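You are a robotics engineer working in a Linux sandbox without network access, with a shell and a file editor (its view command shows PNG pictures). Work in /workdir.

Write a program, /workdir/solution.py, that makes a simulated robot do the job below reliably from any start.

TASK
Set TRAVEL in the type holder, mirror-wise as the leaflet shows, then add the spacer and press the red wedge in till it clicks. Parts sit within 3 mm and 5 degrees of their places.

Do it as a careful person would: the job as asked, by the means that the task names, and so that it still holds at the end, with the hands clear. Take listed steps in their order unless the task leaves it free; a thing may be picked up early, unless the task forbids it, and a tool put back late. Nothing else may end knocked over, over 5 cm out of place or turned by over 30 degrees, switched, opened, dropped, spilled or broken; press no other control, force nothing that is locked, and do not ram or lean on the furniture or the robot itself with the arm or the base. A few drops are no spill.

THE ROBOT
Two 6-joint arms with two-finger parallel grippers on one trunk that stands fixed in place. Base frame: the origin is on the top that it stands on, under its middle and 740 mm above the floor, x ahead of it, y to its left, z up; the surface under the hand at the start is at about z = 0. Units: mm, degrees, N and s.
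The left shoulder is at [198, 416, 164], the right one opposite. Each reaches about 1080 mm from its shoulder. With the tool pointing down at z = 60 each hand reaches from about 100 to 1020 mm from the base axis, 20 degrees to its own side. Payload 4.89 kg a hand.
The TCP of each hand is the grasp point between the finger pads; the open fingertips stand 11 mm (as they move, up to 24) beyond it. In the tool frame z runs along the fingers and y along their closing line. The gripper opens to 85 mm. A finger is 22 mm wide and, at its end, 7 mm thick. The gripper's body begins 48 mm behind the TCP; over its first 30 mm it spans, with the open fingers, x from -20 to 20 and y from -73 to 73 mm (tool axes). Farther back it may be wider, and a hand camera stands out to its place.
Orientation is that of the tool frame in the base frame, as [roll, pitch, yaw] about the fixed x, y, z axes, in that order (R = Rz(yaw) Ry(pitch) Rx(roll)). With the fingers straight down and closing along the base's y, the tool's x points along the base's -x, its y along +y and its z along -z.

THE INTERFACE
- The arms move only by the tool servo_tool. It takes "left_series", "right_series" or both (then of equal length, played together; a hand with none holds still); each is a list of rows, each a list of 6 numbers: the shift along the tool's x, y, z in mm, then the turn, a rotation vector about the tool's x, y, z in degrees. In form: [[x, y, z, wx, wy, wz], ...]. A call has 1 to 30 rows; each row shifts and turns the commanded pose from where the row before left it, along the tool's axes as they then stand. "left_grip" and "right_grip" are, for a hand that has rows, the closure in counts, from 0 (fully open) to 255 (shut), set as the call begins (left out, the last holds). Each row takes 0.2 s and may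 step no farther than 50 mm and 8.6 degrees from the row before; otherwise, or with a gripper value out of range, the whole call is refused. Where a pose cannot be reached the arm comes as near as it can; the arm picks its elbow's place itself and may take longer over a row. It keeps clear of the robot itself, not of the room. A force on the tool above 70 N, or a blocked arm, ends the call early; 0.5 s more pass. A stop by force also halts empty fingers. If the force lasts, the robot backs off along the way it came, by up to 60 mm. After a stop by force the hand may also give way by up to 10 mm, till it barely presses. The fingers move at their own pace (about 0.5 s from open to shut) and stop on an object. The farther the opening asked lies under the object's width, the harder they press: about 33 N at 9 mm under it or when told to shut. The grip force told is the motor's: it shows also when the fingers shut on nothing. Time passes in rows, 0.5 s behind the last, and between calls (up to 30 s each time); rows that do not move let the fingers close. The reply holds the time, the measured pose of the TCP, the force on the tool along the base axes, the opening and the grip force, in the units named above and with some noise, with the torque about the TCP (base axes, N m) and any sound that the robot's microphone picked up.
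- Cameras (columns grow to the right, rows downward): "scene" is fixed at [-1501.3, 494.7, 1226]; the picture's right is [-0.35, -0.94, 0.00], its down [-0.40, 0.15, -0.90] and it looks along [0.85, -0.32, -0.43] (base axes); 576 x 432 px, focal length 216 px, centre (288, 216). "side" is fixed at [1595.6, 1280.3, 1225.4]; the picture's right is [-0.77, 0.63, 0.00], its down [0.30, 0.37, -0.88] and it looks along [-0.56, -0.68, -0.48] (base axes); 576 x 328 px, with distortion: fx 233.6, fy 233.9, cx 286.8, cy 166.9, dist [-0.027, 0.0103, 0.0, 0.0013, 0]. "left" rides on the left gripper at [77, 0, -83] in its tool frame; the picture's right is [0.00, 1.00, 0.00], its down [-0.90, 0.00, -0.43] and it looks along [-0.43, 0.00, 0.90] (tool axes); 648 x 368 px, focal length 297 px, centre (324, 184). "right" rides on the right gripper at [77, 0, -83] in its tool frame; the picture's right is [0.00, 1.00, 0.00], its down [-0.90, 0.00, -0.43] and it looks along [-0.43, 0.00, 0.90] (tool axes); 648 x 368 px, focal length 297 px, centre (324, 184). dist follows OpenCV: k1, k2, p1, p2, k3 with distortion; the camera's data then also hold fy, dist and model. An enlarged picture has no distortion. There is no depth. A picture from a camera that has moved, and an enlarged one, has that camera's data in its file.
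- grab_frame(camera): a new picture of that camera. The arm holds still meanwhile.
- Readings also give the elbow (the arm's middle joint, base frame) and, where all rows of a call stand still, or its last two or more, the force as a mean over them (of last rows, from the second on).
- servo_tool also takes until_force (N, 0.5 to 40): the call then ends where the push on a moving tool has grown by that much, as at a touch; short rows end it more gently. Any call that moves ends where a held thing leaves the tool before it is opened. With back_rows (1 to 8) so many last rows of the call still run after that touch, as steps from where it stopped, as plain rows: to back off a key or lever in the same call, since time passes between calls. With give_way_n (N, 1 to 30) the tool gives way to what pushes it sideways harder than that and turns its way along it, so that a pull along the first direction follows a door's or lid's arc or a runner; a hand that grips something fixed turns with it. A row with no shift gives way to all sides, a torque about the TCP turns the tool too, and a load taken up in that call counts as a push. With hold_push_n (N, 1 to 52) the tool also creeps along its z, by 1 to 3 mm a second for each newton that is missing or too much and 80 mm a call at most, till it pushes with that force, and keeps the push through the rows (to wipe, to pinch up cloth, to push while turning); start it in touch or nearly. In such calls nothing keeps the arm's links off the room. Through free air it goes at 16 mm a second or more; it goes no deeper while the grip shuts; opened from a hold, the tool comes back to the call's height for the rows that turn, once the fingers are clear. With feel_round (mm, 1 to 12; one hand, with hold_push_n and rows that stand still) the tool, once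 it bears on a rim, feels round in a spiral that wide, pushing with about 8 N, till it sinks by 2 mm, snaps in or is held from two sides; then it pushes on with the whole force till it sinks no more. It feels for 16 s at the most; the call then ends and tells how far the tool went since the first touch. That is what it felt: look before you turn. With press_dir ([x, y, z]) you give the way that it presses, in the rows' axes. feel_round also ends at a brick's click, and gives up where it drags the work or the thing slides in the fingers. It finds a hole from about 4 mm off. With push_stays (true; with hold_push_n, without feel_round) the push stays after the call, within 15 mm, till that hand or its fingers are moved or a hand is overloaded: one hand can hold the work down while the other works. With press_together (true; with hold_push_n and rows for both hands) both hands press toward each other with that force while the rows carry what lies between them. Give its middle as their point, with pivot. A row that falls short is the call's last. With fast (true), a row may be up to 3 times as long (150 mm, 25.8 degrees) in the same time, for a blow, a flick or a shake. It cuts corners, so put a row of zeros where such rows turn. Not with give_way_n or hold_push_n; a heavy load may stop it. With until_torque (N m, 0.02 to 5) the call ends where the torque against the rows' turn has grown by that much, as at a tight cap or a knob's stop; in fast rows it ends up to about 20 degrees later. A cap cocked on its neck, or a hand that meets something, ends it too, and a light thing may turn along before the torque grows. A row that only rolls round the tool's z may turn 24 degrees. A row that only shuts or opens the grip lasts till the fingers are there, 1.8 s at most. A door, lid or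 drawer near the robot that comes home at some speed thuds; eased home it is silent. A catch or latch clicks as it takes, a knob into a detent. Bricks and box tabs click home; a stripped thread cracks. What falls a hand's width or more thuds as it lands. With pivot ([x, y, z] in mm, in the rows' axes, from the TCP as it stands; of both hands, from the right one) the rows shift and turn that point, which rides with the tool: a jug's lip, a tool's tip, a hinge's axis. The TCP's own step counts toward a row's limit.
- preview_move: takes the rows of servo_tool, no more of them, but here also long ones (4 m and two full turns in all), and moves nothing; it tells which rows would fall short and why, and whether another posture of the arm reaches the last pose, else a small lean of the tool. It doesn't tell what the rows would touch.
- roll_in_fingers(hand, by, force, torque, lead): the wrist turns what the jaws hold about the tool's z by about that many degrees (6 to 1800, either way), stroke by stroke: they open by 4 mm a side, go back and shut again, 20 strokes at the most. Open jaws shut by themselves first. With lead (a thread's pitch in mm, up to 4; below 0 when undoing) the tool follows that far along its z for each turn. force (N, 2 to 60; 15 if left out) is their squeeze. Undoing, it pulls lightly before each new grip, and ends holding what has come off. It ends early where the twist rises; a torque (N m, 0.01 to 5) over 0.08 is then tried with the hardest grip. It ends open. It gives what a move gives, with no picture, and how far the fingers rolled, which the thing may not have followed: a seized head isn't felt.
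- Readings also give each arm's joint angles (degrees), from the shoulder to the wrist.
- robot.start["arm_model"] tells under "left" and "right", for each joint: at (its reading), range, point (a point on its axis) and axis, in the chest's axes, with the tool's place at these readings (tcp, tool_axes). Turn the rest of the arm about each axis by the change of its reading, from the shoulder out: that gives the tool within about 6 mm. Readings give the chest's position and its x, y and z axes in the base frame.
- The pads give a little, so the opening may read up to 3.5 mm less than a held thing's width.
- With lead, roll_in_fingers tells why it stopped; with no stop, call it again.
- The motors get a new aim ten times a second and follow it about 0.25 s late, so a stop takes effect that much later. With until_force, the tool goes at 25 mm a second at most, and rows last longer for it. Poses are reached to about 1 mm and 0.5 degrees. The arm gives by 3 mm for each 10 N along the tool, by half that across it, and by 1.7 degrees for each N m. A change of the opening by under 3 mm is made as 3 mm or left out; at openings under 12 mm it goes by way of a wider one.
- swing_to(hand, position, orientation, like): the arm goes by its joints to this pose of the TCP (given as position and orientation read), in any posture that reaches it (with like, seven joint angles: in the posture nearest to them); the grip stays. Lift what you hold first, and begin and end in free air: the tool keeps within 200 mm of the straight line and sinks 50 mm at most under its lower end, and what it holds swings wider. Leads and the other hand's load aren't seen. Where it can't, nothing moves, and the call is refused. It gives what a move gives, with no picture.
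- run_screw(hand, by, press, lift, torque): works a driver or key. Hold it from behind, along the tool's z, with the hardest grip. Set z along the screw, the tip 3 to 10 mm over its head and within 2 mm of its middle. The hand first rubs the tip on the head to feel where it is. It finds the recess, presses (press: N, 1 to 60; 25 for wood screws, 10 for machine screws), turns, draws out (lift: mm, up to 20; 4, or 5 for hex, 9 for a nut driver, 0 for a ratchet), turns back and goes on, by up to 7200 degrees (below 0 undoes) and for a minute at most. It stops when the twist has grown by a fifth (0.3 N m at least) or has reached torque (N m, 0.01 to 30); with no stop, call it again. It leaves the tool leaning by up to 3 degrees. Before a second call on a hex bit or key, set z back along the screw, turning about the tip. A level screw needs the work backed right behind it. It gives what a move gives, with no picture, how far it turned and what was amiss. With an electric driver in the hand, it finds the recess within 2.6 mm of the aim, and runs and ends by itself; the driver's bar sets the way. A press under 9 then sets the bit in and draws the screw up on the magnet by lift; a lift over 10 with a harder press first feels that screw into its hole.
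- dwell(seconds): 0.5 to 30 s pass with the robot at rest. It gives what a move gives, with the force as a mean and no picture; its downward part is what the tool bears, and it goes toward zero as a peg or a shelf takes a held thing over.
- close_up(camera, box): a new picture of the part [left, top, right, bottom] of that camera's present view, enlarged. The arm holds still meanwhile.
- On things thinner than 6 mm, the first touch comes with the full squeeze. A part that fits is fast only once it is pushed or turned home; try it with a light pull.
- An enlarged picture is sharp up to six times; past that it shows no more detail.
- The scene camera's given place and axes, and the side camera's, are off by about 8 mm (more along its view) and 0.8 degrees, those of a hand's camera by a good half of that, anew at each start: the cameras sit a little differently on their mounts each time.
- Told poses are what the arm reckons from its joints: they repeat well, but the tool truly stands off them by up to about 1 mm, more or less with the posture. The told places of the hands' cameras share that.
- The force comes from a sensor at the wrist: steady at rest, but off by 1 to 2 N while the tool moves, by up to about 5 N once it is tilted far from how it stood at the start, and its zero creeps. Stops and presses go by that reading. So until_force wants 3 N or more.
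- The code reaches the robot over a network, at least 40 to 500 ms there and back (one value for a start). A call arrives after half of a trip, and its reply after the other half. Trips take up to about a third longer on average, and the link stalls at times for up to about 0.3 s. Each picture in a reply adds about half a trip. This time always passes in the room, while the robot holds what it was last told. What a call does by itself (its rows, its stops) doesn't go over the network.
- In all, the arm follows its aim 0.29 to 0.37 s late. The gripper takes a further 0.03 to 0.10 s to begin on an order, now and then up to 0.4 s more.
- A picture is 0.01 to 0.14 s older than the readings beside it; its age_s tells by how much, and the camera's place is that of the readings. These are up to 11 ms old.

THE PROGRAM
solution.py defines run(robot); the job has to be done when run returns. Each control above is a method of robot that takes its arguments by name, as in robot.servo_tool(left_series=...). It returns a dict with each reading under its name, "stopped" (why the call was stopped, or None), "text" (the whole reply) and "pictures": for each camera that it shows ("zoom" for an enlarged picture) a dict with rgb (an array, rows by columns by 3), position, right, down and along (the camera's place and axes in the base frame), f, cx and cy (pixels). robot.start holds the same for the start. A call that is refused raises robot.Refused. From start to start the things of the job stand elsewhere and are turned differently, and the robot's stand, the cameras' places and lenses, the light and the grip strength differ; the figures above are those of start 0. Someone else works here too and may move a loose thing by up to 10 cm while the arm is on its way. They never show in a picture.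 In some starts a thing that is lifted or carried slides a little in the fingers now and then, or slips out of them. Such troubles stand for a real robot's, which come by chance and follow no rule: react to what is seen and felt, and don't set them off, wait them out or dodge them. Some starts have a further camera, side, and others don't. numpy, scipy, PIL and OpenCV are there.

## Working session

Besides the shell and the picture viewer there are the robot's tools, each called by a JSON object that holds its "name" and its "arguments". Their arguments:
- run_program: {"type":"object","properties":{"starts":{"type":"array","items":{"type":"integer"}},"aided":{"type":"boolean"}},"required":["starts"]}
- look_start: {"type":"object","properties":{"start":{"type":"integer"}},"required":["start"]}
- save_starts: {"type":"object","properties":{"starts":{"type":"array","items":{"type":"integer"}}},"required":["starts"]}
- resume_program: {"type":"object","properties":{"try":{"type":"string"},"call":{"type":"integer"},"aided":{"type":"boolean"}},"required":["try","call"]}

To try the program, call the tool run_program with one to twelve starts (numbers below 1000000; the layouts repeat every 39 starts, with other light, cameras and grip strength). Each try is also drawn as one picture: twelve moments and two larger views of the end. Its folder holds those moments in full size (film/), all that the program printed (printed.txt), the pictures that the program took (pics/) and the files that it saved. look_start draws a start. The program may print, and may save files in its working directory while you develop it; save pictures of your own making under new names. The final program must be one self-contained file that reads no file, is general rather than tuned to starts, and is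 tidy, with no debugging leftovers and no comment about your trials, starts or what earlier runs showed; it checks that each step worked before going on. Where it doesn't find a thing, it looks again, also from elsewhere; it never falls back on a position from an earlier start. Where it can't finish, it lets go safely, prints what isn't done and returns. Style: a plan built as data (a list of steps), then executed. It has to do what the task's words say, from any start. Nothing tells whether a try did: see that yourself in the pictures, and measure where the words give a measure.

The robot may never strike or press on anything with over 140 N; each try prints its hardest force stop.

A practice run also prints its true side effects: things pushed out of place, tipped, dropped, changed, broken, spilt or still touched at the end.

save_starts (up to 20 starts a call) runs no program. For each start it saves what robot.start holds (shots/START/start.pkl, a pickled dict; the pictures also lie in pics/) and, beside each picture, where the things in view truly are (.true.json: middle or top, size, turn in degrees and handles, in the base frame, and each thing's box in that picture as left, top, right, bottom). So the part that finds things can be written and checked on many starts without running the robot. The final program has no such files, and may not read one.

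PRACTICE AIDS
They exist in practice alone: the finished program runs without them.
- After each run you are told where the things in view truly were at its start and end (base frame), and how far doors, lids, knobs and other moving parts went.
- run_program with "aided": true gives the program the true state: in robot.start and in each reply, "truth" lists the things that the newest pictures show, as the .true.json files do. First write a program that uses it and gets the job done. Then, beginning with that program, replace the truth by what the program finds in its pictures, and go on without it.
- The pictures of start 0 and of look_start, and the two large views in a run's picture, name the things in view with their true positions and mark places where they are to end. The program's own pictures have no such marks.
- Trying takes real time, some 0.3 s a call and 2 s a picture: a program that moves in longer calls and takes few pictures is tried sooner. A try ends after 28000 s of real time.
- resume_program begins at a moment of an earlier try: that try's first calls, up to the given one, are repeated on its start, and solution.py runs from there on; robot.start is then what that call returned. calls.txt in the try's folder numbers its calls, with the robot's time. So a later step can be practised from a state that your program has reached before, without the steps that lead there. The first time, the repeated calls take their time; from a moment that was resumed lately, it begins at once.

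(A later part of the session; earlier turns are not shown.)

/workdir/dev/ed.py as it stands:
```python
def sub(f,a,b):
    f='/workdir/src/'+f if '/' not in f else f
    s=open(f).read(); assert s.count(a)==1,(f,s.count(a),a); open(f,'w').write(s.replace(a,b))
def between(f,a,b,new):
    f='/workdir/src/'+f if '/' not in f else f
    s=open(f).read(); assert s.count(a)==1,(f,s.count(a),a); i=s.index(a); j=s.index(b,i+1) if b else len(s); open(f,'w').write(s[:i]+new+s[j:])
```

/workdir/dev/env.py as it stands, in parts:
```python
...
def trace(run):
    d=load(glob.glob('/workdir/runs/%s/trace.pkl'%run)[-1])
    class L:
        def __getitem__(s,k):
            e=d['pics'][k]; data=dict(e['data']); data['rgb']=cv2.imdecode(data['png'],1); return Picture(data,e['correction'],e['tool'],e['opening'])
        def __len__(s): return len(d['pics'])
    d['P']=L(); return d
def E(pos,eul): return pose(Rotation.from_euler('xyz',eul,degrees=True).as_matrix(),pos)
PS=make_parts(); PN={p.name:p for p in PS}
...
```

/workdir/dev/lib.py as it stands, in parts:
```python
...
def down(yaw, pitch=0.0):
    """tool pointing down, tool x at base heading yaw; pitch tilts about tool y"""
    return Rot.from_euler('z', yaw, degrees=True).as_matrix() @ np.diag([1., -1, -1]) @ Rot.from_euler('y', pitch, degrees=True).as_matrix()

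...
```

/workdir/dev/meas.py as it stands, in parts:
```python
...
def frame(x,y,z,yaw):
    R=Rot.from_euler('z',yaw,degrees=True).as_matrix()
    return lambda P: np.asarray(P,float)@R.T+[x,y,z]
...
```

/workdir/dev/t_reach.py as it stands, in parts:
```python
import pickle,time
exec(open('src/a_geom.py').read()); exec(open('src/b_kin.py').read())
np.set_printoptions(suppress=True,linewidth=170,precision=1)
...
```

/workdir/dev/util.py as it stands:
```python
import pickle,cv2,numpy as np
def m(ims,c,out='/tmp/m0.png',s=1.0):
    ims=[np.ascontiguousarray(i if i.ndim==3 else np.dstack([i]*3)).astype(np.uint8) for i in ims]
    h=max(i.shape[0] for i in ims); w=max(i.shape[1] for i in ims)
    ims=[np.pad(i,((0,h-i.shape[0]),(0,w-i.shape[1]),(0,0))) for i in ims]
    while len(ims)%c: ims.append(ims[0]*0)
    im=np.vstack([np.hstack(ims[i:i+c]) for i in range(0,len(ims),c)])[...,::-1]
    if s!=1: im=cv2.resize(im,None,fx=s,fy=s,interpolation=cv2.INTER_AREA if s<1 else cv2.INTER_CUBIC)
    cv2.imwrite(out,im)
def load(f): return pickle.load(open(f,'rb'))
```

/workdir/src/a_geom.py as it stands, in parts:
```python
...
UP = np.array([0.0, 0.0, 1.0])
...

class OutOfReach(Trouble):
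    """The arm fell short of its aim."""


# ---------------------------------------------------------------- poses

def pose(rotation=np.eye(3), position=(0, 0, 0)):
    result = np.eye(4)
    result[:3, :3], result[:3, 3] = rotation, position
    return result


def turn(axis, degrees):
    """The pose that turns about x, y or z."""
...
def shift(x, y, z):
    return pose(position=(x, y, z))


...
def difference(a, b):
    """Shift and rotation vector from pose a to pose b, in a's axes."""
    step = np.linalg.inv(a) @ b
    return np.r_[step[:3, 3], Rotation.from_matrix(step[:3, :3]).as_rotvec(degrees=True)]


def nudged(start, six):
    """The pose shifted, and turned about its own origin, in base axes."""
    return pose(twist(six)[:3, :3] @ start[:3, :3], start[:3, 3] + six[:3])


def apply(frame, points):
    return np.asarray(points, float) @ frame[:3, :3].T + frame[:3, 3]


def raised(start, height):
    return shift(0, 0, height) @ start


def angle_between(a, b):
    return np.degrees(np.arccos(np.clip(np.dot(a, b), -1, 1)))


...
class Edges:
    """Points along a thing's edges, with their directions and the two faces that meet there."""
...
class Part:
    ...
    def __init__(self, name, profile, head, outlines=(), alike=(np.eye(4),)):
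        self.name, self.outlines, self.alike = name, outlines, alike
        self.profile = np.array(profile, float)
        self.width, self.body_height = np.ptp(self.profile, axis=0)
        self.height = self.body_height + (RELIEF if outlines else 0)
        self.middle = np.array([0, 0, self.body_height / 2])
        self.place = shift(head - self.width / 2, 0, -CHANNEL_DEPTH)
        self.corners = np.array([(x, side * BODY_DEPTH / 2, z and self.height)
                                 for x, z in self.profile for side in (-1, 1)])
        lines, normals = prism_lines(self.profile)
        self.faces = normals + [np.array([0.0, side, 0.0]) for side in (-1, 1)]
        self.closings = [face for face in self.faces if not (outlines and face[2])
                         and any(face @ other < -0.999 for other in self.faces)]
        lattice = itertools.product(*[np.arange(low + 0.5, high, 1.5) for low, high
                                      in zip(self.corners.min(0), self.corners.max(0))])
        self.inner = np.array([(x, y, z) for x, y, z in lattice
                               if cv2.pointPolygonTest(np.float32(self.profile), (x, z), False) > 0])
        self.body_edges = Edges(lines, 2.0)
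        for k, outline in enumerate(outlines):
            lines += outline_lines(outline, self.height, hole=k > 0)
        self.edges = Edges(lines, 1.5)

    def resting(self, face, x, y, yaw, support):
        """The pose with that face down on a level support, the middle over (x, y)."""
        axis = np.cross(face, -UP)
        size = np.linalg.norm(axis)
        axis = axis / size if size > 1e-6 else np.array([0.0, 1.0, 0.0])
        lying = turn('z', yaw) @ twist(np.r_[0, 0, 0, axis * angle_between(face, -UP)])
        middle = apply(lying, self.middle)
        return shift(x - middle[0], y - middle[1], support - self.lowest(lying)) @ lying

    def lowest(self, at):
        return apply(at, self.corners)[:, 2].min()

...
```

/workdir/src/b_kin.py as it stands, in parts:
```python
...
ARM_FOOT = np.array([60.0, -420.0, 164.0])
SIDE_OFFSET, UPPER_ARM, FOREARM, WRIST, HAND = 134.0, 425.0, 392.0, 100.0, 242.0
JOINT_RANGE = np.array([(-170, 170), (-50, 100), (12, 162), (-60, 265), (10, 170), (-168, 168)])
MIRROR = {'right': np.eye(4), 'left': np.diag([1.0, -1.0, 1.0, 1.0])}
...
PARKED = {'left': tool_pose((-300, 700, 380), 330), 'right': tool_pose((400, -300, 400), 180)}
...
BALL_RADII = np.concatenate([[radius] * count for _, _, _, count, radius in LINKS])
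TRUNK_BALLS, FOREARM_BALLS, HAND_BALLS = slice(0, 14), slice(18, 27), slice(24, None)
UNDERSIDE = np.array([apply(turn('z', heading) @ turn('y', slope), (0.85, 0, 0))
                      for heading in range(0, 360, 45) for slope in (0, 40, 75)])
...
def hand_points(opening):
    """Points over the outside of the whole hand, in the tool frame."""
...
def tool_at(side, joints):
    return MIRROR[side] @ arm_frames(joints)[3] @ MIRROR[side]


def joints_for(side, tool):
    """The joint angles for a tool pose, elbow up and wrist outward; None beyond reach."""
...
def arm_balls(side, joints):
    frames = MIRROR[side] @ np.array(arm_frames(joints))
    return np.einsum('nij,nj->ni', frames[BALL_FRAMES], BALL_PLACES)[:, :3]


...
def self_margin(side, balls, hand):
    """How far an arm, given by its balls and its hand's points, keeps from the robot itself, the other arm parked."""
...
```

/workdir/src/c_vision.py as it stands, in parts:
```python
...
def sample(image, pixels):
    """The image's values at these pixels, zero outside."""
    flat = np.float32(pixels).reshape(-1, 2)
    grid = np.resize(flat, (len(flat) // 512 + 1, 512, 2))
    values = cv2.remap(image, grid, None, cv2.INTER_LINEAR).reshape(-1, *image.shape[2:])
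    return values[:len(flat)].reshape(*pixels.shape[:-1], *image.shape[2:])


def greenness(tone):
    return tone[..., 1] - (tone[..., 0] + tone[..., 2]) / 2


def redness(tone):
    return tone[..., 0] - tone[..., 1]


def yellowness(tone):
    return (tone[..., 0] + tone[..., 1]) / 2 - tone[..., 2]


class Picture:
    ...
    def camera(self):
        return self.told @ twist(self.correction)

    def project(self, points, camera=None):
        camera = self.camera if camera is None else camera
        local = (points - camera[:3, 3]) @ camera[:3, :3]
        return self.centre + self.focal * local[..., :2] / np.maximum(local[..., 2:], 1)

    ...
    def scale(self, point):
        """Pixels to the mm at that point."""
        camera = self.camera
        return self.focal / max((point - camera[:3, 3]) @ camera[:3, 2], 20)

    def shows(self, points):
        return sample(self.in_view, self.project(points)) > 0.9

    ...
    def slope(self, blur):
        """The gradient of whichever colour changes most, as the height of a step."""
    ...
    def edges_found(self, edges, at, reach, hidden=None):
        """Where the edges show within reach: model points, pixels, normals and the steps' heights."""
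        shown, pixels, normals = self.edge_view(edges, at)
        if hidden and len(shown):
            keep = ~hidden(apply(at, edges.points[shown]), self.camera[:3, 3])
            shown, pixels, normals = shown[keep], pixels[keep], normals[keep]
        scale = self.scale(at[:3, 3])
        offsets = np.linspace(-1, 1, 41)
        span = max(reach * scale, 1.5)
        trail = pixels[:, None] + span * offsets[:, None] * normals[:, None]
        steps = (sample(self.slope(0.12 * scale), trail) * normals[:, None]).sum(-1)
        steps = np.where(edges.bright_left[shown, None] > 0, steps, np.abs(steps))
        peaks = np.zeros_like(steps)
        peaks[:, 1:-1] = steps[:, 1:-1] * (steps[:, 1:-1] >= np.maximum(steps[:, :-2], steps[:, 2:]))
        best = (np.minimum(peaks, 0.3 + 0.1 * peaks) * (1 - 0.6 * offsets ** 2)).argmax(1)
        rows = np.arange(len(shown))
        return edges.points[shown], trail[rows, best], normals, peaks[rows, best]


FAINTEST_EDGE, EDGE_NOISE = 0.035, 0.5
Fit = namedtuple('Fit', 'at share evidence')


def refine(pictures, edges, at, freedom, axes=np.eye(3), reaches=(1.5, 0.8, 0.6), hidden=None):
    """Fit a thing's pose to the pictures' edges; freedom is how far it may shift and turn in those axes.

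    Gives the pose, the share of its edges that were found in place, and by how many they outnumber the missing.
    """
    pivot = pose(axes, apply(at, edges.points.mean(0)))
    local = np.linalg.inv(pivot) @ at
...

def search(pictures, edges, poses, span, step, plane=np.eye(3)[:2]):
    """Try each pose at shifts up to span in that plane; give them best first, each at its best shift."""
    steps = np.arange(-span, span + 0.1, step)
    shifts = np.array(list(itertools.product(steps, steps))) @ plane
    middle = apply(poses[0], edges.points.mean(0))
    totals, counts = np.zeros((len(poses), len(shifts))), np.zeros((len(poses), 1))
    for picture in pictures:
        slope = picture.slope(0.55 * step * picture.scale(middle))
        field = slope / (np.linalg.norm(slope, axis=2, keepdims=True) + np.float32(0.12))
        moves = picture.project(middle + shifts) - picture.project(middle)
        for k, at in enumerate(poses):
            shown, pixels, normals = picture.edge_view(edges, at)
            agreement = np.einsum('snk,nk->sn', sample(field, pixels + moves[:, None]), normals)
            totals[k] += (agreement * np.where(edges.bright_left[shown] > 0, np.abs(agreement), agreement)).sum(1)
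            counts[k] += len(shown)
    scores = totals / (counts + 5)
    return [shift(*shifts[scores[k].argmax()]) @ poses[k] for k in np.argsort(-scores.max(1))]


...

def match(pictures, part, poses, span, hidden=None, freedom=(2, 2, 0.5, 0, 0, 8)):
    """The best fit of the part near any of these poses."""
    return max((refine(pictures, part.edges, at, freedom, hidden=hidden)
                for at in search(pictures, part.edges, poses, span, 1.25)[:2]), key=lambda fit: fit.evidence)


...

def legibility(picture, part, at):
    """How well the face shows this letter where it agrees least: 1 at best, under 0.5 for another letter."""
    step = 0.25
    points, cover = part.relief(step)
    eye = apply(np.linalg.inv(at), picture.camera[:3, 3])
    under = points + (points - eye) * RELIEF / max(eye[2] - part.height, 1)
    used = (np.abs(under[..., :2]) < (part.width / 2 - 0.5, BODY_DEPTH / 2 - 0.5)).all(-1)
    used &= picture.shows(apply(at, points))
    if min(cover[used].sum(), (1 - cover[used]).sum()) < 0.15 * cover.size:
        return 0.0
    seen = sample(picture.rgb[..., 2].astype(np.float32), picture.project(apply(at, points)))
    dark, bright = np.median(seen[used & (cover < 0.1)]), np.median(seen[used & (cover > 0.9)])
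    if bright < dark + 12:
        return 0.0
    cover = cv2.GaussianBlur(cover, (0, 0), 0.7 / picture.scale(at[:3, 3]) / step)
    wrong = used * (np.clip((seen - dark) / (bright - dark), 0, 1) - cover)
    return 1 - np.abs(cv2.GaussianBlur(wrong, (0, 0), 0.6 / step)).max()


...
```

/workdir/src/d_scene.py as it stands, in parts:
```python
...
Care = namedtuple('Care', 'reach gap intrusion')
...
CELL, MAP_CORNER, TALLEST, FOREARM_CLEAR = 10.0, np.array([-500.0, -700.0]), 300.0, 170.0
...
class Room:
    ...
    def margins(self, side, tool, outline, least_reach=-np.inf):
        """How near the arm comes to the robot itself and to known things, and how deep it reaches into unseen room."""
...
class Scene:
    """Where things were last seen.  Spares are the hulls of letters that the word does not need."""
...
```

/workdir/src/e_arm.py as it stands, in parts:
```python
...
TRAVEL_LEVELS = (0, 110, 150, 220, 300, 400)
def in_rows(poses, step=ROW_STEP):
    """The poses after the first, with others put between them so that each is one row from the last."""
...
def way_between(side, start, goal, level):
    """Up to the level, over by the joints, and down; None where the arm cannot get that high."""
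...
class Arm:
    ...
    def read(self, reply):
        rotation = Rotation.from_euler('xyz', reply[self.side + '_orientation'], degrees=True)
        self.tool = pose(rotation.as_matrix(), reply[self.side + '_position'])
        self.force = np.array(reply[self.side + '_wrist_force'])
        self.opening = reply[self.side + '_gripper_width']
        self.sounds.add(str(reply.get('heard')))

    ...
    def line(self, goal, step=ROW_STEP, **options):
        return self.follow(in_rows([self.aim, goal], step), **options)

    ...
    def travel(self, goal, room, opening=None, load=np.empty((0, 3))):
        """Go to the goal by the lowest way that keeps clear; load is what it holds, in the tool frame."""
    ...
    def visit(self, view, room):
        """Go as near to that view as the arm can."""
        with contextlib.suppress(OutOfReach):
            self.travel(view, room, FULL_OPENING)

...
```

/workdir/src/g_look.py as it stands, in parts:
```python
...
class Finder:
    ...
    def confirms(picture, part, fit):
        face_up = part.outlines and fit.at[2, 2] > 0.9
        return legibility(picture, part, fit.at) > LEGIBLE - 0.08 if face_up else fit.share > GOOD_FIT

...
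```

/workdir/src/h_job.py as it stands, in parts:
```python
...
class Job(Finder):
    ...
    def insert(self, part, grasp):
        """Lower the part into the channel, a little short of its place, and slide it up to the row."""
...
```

```bash
cd /workdir && python - <<'E'
import sys; sys.path.insert(0,'dev')
from ed import *
between('b_kin.py','def joints_for','    j3 = np.arccos(bend)','''def joints_for(side, tool):
    """The joint angles for a tool pose, elbow up and wrist outward; out of their range if it is beyond reach."""
    tool = MIRROR[side] @ tool @ MIRROR[side]
    tool_x, tool_z = tool[:3, 0], tool[:3, 2]
    centre = tool[:3, 3] - HAND * tool_z - ARM_FOOT
    j1 = np.arctan2(centre[1], centre[0]) - np.arcsin(min(SIDE_OFFSET / np.hypot(*centre[:2]), 1))
    j1 = (j1 + np.pi) % (2 * np.pi) - np.pi
    out, across = np.array([np.cos(j1), np.sin(j1), 0]), np.array([-np.sin(j1), np.cos(j1), 0])
    lean = np.arctan2(-tool_z @ out, -tool_z[2])
    link = np.cos(lean) * out - np.sin(lean) * UP
    wrist = centre - WRIST * link
    ahead, above = wrist @ out, wrist[2]
    bend = np.clip((ahead ** 2 + above ** 2 - UPPER_ARM ** 2 - FOREARM ** 2) / (2 * UPPER_ARM * FOREARM), -1, 1)
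''')
between('d_scene.py','        if joints is None or joints[0]','        return Care(reach, self.gap','''        if joints[0] > self.swings[side] or np.any(joints != np.clip(joints, *JOINT_RANGE.T)):
            return Care(-np.inf, 0, 0)
        balls, hand = arm_balls(side, joints), apply(tool, outline)
        if (reach := self_margin(side, balls, hand)) < least_reach:
            return Care(reach, 0, 0)
        forearm = balls[FOREARM_BALLS, None] + BALL_RADII[FOREARM_BALLS, None, None] * UNDERSIDE
        points = np.vstack([hand, forearm[forearm[..., 2] < FOREARM_CLEAR]])
''')
between('e_arm.py','def way_between','class Arm:','''def way_between(side, start, goal, level):
    """Up to the level, over by the joints, and down."""
    ends = [raised(end, max(level - end[2, 3], 0)) for end in (start, goal)]
    joints = [joints_for(side, end) for end in ends]
    count = int(np.abs(joints[1] - joints[0]).max() / 6) + 2
    over = [tool_at(side, angles) for angles in np.linspace(*joints, count)]
    for tool, height in zip(over, np.linspace(ends[0][2, 3], ends[1][2, 3], count)):
        tool[2, 3] = height
    return in_rows([start] + over + [goal])


def detours(side, start, goal):
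    """Ways that lead by a point aside."""
    chance, joints = np.random.default_rng(0), [joints_for(side, end) for end in (start, goal)]
    for _ in range(200):
        aside = tool_at(side, joints[0] + chance.uniform(0.1, 0.9) * (joints[1] - joints[0]))
        aside = shift(*chance.normal(0, 130, 2), chance.uniform(110, 400) - aside[2, 3]) @ aside
        first, second = chance.uniform(0, aside[2, 3], 2)
        yield way_between(side, start, aside, first) + way_between(side, aside, goal, second)


def safest_way(side, start, goal, danger, climbing):
    """The way with the least danger, and of those the lowest; a detour only where no direct way is safe."""
    direct = [way_between(side, start, goal, level) for level in TRAVEL_LEVELS]
    unavoidable, best, least = 3 * (danger(start) + danger(goal)) + 20, None, np.inf
    for number, way in enumerate(itertools.chain(direct, detours(side, start, goal))):
        effort = climbing * sum(tool[2, 3] for tool in way)
        costs = itertools.takewhile(lambda cost: cost < least, itertools.accumulate(map(danger, way), initial=effort))
        if len(costs := list(costs)) > len(way):
            best, least, safe = way, costs[-1], costs[-1] - effort < unavoidable
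        if safe and number >= len(direct) - 1:
            break
    return best


''')
between('e_arm.py','    def travel(','    def visit(','''    def travel(self, goal, room, opening=None, load=np.empty((0, 3))):
        """Go to the goal by a way that keeps clear; load is what it holds, in the tool frame."""
        outline, snags = np.vstack([hand_points(round(max(self.opening, opening or 0))), load]), []

        def danger(tool):
            reach, gap, intrusion = room.margins(self.side, tool, outline)
            return (10 * np.clip(6 - reach, 0, 100) + 20 * max(8 - gap, 0) + 3 * max(intrusion + 10, 0)
                    + 300 * sum(np.linalg.norm(difference(tool, snag)) < 30 for snag in snags))

        while len(snags) < 4:
            way = safest_way(self.side, self.aim, goal, danger, 0.02 if len(load) else 0.0001)
            with contextlib.suppress(OutOfReach):
                return self.follow(way, opening)
            reached = np.argmin([np.linalg.norm(difference(self.tool, tool)) for tool in way])
            if reached >= len(way) - 2:
                break
            snags.append(way[reached + 1])
            with contextlib.suppress(OutOfReach):
                self.line(way[max(reached - 1, 0)])
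        raise OutOfReach('the arm cannot get there')

''')
E
cat > /tmp/t1.py <<'E'
exec(open('/workdir/dev/env.py').read())
def scene(run,call):
    d=trace(run); s=pickle.loads(d['snaps'][call])
    sc=Scene(); sc.holder=s['holder']; sc.heights=s['heights']; sc.bare=s['bare']; sc.places={PN[k]:v for k,v in s['places'].items()}; sc.spares=s['spares']
    return sc
class A(Arm):
    def __init__(s,side,aim,op): s.side,s.aim,s.tool,s.opening=side,aim,aim,op
    def follow(s,poses,opening=None):
        out=hand_points(round(max(s.opening,opening or 0)))
        for t in poses[::3]: print(t[:3,3].round(),np.round(room.margins(s.side,t,out)))
room=scene('025_start27',70).room(); t=time.time()
A('right',PARKED['right'],85).travel(E([281.5,440.3,136.5],[180,0,0]),room,85); print(time.time()-t)
room=scene('025_start35',71).room(); t=time.time()
A('left',E([-110.4,40.2,97.2],[-179.8,12,150.2]),85).travel(E([448,374,92],[180,0,61.6]),room,25); print(time.time()-t)
A('left',E([-110.4,40.2,295.2],[-179.8,12,150.2]),25).travel(E([448,374,92],[180,0,61.6]),room,25); print(time.time()-t)
E
python /tmp/t1.py
```

```text
[ 400. -300.  400.] [ 253.   15. -202.]
[ 409. -259.  390.] [ 254.   15. -192.]
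[ 414. -214.  381.] [ 255.   15. -160.]
[ 411. -165.  371.] [256.  15. -96.]
[ 403. -115.  361.] [258.  15. -50.]
[386. -63. 352.] [260.  15. -45.]
[362. -11. 342.] [ 262.   15. -219.]
[329.  40. 332.] [ 264.   15. -282.]
[289.  88. 322.] [ 252.   15. -266.]
[239. 132. 313.] [ 194.   15. -293.]
[222. 146. 309.] [ 174.   15. -336.]
[239. 196. 286.] [ 139.   15. -313.]
[254. 244. 262.] [ 113.   15. -289.]
[276. 333. 215.] [  96.   15. -504.]
[284. 404. 168.] [  66.   15. -457.]
[282. 440. 136.] [  46.   15. -426.]
1.186702013015747
[-110.   40.   97.] [  44.   15. -385.]
[-81.  68. 164.] [  21.   15. -193.]
[-54. 121. 231.] [  55.   15. -515.]
[-36. 196. 299.] [ 127.   15. -581.]
[-23. 184. 296.] [ 115.   15. -578.]
[ 24. 156. 288.] [  91.   15. -571.]
[ 79. 138. 280.] [  99.   15. -564.]
[139. 132. 273.] [ 138.   15. -557.]
[202. 139. 265.] [ 194.   15. -551.]
[264. 160. 257.] [ 190.   15. -544.]
[323. 195. 249.] [ 192.   15. -537.]
[375. 244. 241.] [ 199.   15. -530.]
[418. 304. 233.] [ 201.   15. -522.]
[448. 374. 226.] [ 203.   15. -515.]
[448. 374. 125.] [ 159.   15. -414.]
0.7324681282043457
[-110.   40.  295.] [   4.   15. -570.]
[-69.  89. 262.] [  28.   15. -289.]
[-39. 138. 229.] [  71.   15. -503.]
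[-21. 185. 196.] [  98.   15. -470.]
[-12. 226. 163.] [  41.   15. -437.]
[-11. 239. 152.] [  23.   15. -426.]
[ 38. 203. 150.] [  44.   15. -425.]
[ 98. 181. 148.] [  76.   15. -423.]
[168. 174. 147.] [ 103.   15. -422.]
[242. 186. 145.] [ 120.   15. -420.]
[314. 219. 143.] [ 133.   15. -419.]
[381. 273. 141.] [ 146.   15. -417.]
[434. 346. 139.] [ 160.   15. -415.]
[448. 374.  92.] [ 143.   15. -368.]
0.9719448089599609
```

```bash
cd /workdir && cat > dev/mkset.py <<'E'
exec(open('/workdir/dev/env.py').read())
import re
num=r'\[([^\]]*)\]\[([^\]]*)\]'
def fl(s): return [float(x) for x in s.split()]
out=[]
for f in sorted(glob.glob('runs/02[2-5]*/log.txt')):
    run=f.split('/')[1]
    for n,l in enumerate(open(f)):
        mm=re.search(r'confirms pic(\d+) (\w+) Fit\('+num+r' ([\d.]+) (\S+)\) (leg \S+)? ?(True|False)',l)
        if mm: out.append(dict(run=run,line=n+1,pic=int(mm[1]),part=mm[2],at=E(fl(mm[3]),fl(mm[4])),share=float(mm[5]),ok=mm[8]=='True'))
print(len(out),Counter((e['part'],e['ok']) for e in out))
pickle.dump(out,open('dev/confirms.pkl','wb'))
E
python dev/mkset.py
cat > /tmp/t5.py <<'E'
exec(open('/workdir/dev/env.py').read())
D=load('dev/confirms.pkl'); T={}
def plain(part):
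    body=np.minimum(part.corners,(99,99,part.body_height)); F=np.array(part.faces); d=(body@F.T).max(0)
    depth=d-part.inner@F.T; rows=[]
    for k,f in enumerate(F):
        if part.outlines and f[2]>0.9: continue
        on=(depth[:,k]<1.5)&(np.delete(depth,k,1).min(1)>1.9)
        rows+= [np.r_[p+f*x,f] for p,x in zip(part.inner[on],depth[on,k])]
    return np.array(rows)
PL={p.name:plain(p) for p in PS}; print({k:len(v) for k,v in PL.items()})
R=[]
for e in D:
    if e['run'] not in T: T.clear(); T[e['run']]=trace(e['run'])
    d=T[e['run']]; pic=d['P'][e['pic']]; part=PN[e['part']]; at=e['at']
    if np.linalg.norm(at[:2,3]-d['holder'][:2,3])<70 and at[2,3]>20: continue
    if e['share']<0.6: continue
    pts=apply(at,PL[part.name][:,:3]); nr=PL[part.name][:,3:]@at[:3,:3].T; tw=pic.camera[:3,3]-pts; tw/=np.linalg.norm(tw,axis=1,keepdims=True)
    ok=((tw*nr).sum(1)>0.4)&pic.shows(pts)
    if ok.sum()<10: continue
    px=pic.project(pts[ok]); g=np.linalg.norm(sample(pic.slope(0.25*pic.scale(at[:3,3])),px),axis=1)
    tone=np.median(sample(pic.tone,px),0)
    R.append((e,np.percentile(g,[50,90,98]),(g>0.05).mean(),yellowness(tone),redness(tone),greenness(tone)))
for grp in ('TRAVEL','spacer','wedge'):
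    X=[r for r in R if (r[0]['part'] in grp) and r[0]['ok']]
    print(grp,len(X)); 
    for k,n in ((2,'clutter'),(3,'yellow'),(4,'red'),(5,'green')): print('  ',n,np.percentile([r[k] for r in X],[0,2,10,50,90,98,100]))
    print('   g',np.percentile([r[1] for r in X],[50,90,100],axis=0).round(3).tolist())
for r in R:
    if r[2]>0.08: print(r[0]['run'],r[0]['pic'],r[0]['part'],r[0]['share'],r[0]['ok'],round(r[2],2),r[0]['at'][2,2].round(1))
E
python /tmp/t5.py
```

```text
883 Counter({('R', True): 123, ('spacer', True): 119, ('wedge', True): 105, ('T', True): 85, ('V', True): 79, ('E', True): 73, ('L', True): 71, ('A', True): 69, ('spacer', False): 62, ('R', False): 57, ('L', False): 34, ('A', False): 3, ('T', False): 2, ('V', False): 1})
{'T': 410, 'R': 432, 'A': 432, 'V': 410, 'E': 410, 'L': 388, 'spacer': 318, 'wedge': 378}
TRAVEL 132
   clutter [0.   0.   0.   0.   0.08 0.08 0.5 ]
   yellow [0.31 0.33 0.37 0.54 0.64 0.68 0.8 ]
   red [-0.02 -0.01  0.01  0.24  0.29  0.31  0.37]
   green [0.07 0.07 0.08 0.12 0.18 0.2  0.2 ]
   g [[0.012, 0.019, 0.032], [0.015, 0.026, 0.122], [0.05, 0.656, 0.985]]
spacer 55
   clutter [0.   0.   0.   0.   0.1  0.36 0.4 ]
   yellow [-0.18 -0.16 -0.12 -0.01  0.07  0.13  0.16]
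   red [-0.24 -0.23 -0.2  -0.09 -0.    0.    0.02]
   green [-0.03 -0.03 -0.02  0.03  0.16  0.17  0.18]
   g [[0.012, 0.021, 0.027], [0.018, 0.051, 0.179], [0.038, 0.609, 1.379]]
wedge 72
   clutter [0.   0.   0.   0.05 0.11 0.18 0.21]
   yellow [0.05 0.06 0.16 0.41 0.58 0.65 0.68]
   red [0.33 0.34 0.49 0.8  0.99 1.04 1.05]
   green [-0.5  -0.49 -0.47 -0.4  -0.29 -0.23 -0.22]
   g [[0.013, 0.026, 0.092], [0.019, 0.05, 0.342], [0.031, 0.204, 0.618]]
022_start1 31 wedge 0.87 True 0.16 0.2
022_start3 25 wedge 0.86 True 0.19 0.2
022_start3 88 wedge 0.91 True 0.17 0.2
024_start0 109 spacer 0.94 True 0.08 0.0
024_start10 58 spacer 0.94 True 0.27 -1.0
024_start10 69 wedge 0.89 True 0.14 1.0
024_start13 71 wedge 0.96 True 0.12 1.0
024_start24 96 V 1.0 True 0.5 0.0
025_start1 32 wedge 0.83 True 0.21 0.2
025_start1 86 spacer 0.75 True 0.37 1.0
025_start1 243 L 0.65 False 0.47 -1.0
025_start1 245 L 0.65 False 0.24 -1.0
025_start1 247 L 0.65 False 0.33 -1.0
025_start10 57 spacer 0.72 True 0.15 -1.0
025_start10 70 wedge 1.0 True 0.15 1.0
025_start19 98 spacer 1.0 True 0.11 0.0
025_start23 167 spacer 0.93 True 0.4 0.0
025_start23 172 spacer 0.99 True 0.18 0.0
025_start24 121 R 0.98 True 0.19 0.0
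025_start32 72 wedge 1.0 True 0.11 0.2
025_start32 74 wedge 1.0 True 0.09 0.2
```

```bash
cd /workdir && python - <<'E'
import sys; sys.path.insert(0,'dev')
from ed import *
sub('a_geom.py','''        self.body_edges = Edges(lines, 2.0)
''','''        self.body_edges, self.plain = Edges(lines, 2.0), self.plain_faces()
''')
sub('a_geom.py','''    def resting(self, face''','''    def plain_faces(self):
        """Each face that bears no letter, with points over its middle."""
        body, faces = np.minimum(self.corners, (np.inf, np.inf, self.body_height)), np.array(self.faces)
        depth, plain = (body @ faces.T).max(0) - self.inner @ faces.T, []
        for k, face in enumerate(faces):
            if not (self.outlines and face[2] > 0):
                under = (depth[:, k] < 1.5) & (np.delete(depth, k, axis=1).min(1) > 1.9)
                plain.append((face, self.inner[under] + np.outer(depth[under, k], face)))
        return plain

    def resting(self, face''')
sub('a_geom.py','''class OutOfReach(Trouble):
    """The arm fell short of its aim."""
''','''class OutOfReach(Trouble):
    """The arm fell short of its aim."""


class NotFound(Trouble):
    """A search all over the table came to nothing."""
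''')
sub('c_vision.py','''        return edges.points[shown], trail[rows, best], normals, peaks[rows, best]
''','''        return edges.points[shown], trail[rows, best], normals, peaks[rows, best]

    def faces_found(self, part, at, hidden):
        """For each plain face in good view: its colours, and at which of its points an edge shows."""
        eye = self.camera[:3, 3]
        for face, points in part.plain:
            points = apply(at, points)
            if angle_between(at[:3, :3] @ face, unit(eye - points.mean(0))) < 66:
                pixels = self.project(points[self.shows(points) & ~hidden(points, eye)])
                if len(pixels) > 12:
                    slopes = sample(self.slope(0.25 * self.scale(points[0])), pixels)
                    yield sample(self.tone, pixels), np.linalg.norm(slopes, axis=1) > 0.05
''')
sub('a_geom.py','''def angle_between''','''def unit(vector):
    return vector / np.linalg.norm(vector)


def angle_between''')
sub('c_vision.py','''def search(pictures, edges, poses, span, step, plane=np.eye(3)[:2]):
    """Try each pose at shifts up to span in that plane; give them best first, each at its best shift."""
    steps = np.arange(-span, span + 0.1, step)
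    shifts = np.array(list(itertools.product(steps, steps))) @ plane
''','''def search(pictures, edges, poses, span, step, ways=np.eye(3)[:2]):
    """Try each pose at shifts up to span along those ways; give them best first, each at its best shift."""
    shifts = np.array(list(itertools.product(np.arange(-span, span + 0.1, step), repeat=len(ways)))) @ ways
''')
between('c_vision.py','def match(pictures','def legibility','''def judged(pictures, part, fit, hidden):
    """The fit, marked down where the part's plain faces show edges or another colour than theirs."""
    faces = [face for picture in pictures for face in picture.faces_found(part, fit.at, hidden)]
    if not faces:
        return fit
    tone = np.median(np.vstack([tones for tones, _ in faces]), axis=0)
    looks = 'wedge' if greenness(tone) < -0.12 else 'letter' if yellowness(tone) > 0.23 else 'spacer'
    if looks != ('letter' if part.outlines else part.name):
        return Fit(fit.at, 0.0, -np.inf)
    lettered = part.outlines and max(edges.mean() for _, edges in faces) > 0.4
    return Fit(fit.at, fit.share / 2 if lettered else fit.share, fit.evidence - 2 * sum(edges.sum() for _, edges in faces))


def best_fit(pictures, part, poses, hidden, freedom=(2, 2, 0.5, 0, 0, 8), **options):
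    return max((judged(pictures, part, refine(pictures, part.edges, at, freedom, hidden=hidden, **options), hidden)
                for at in poses), key=lambda fit: fit.evidence)


def match_resting(pictures, part, point, faces, support, hidden):
    """The best fit of the part near that point, turned any way, with one of these faces on the support."""
    poses = []
    for face in faces:
        turned = [part.resting(face, *point[:2], yaw, support) for yaw in range(0, 360, 10)]
        likeliest = search(pictures, part.edges, turned, 8.75, 1.25)[:2]
        poses += likeliest + [part.swivelled(likeliest[0], 180)] * bool(part.outlines and not face[2])
    return best_fit(pictures, part, poses, hidden)


def match_tumbled(pictures, part, point, hidden):
    """The best fit of the part near that point, leaning any way."""
    halves = [np.eye(4)] + [turn(axis, 180) for axis in 'xyz']
    poses = [pose(rotation, point) for rotation in Rotation.random(6000, random_state=0).as_matrix()]
    if part.name != 'wedge':
        poses = poses[::4]
    poses = search(pictures, part.body_edges, [at @ shift(*-part.middle) for at in poses], 7.5, 2.5, np.eye(3))
    fits = [refine(pictures, part.body_edges, at, (4, 4, 4, 12, 12, 12), reaches=(3, 2, 1.2, 0.8), hidden=hidden)
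            for at in poses[:40]]
    fit = max((judged(pictures, part, fit, hidden) for fit in fits), key=lambda fit: fit.evidence)
    variants = [fit.at @ shift(*part.middle) @ quarter @ half @ shift(*-part.middle)
                for half in halves for quarter in (np.eye(4), turn('z', 90))]
    return best_fit(pictures, part, variants, hidden, (2, 2, 2, 6, 6, 6))


''')
sub('a_geom.py','''    def lowest(self, at):''','''    def swivelled(self, at, yaw):
        """The pose turned about the upright through the part's middle."""
        return nudged(at @ shift(*self.middle), (0, 0, 0, 0, 0, yaw)) @ shift(*-self.middle)

    def lowest(self, at):''')
E
grep -n "match(\|match_resting(" src/*.py
```

```text
src/c_vision.py:279:def match_resting(pictures, part, point, faces, support, hidden):
src/g_look.py:108:            fits = {part: match_resting([picture], part, point, part.faces[:1], support) for part in self.letters}
src/g_look.py:125:        fits = [match_resting([picture], part, point, part.faces, scene.table, scene.room().hides)
src/g_look.py:136:            fit = max((match_resting(pictures, part, point, part.faces, scene.table + support, scene.room().hides)
src/g_look.py:151:        fit = match([picture], part, poses, 7.5, hidden)
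```

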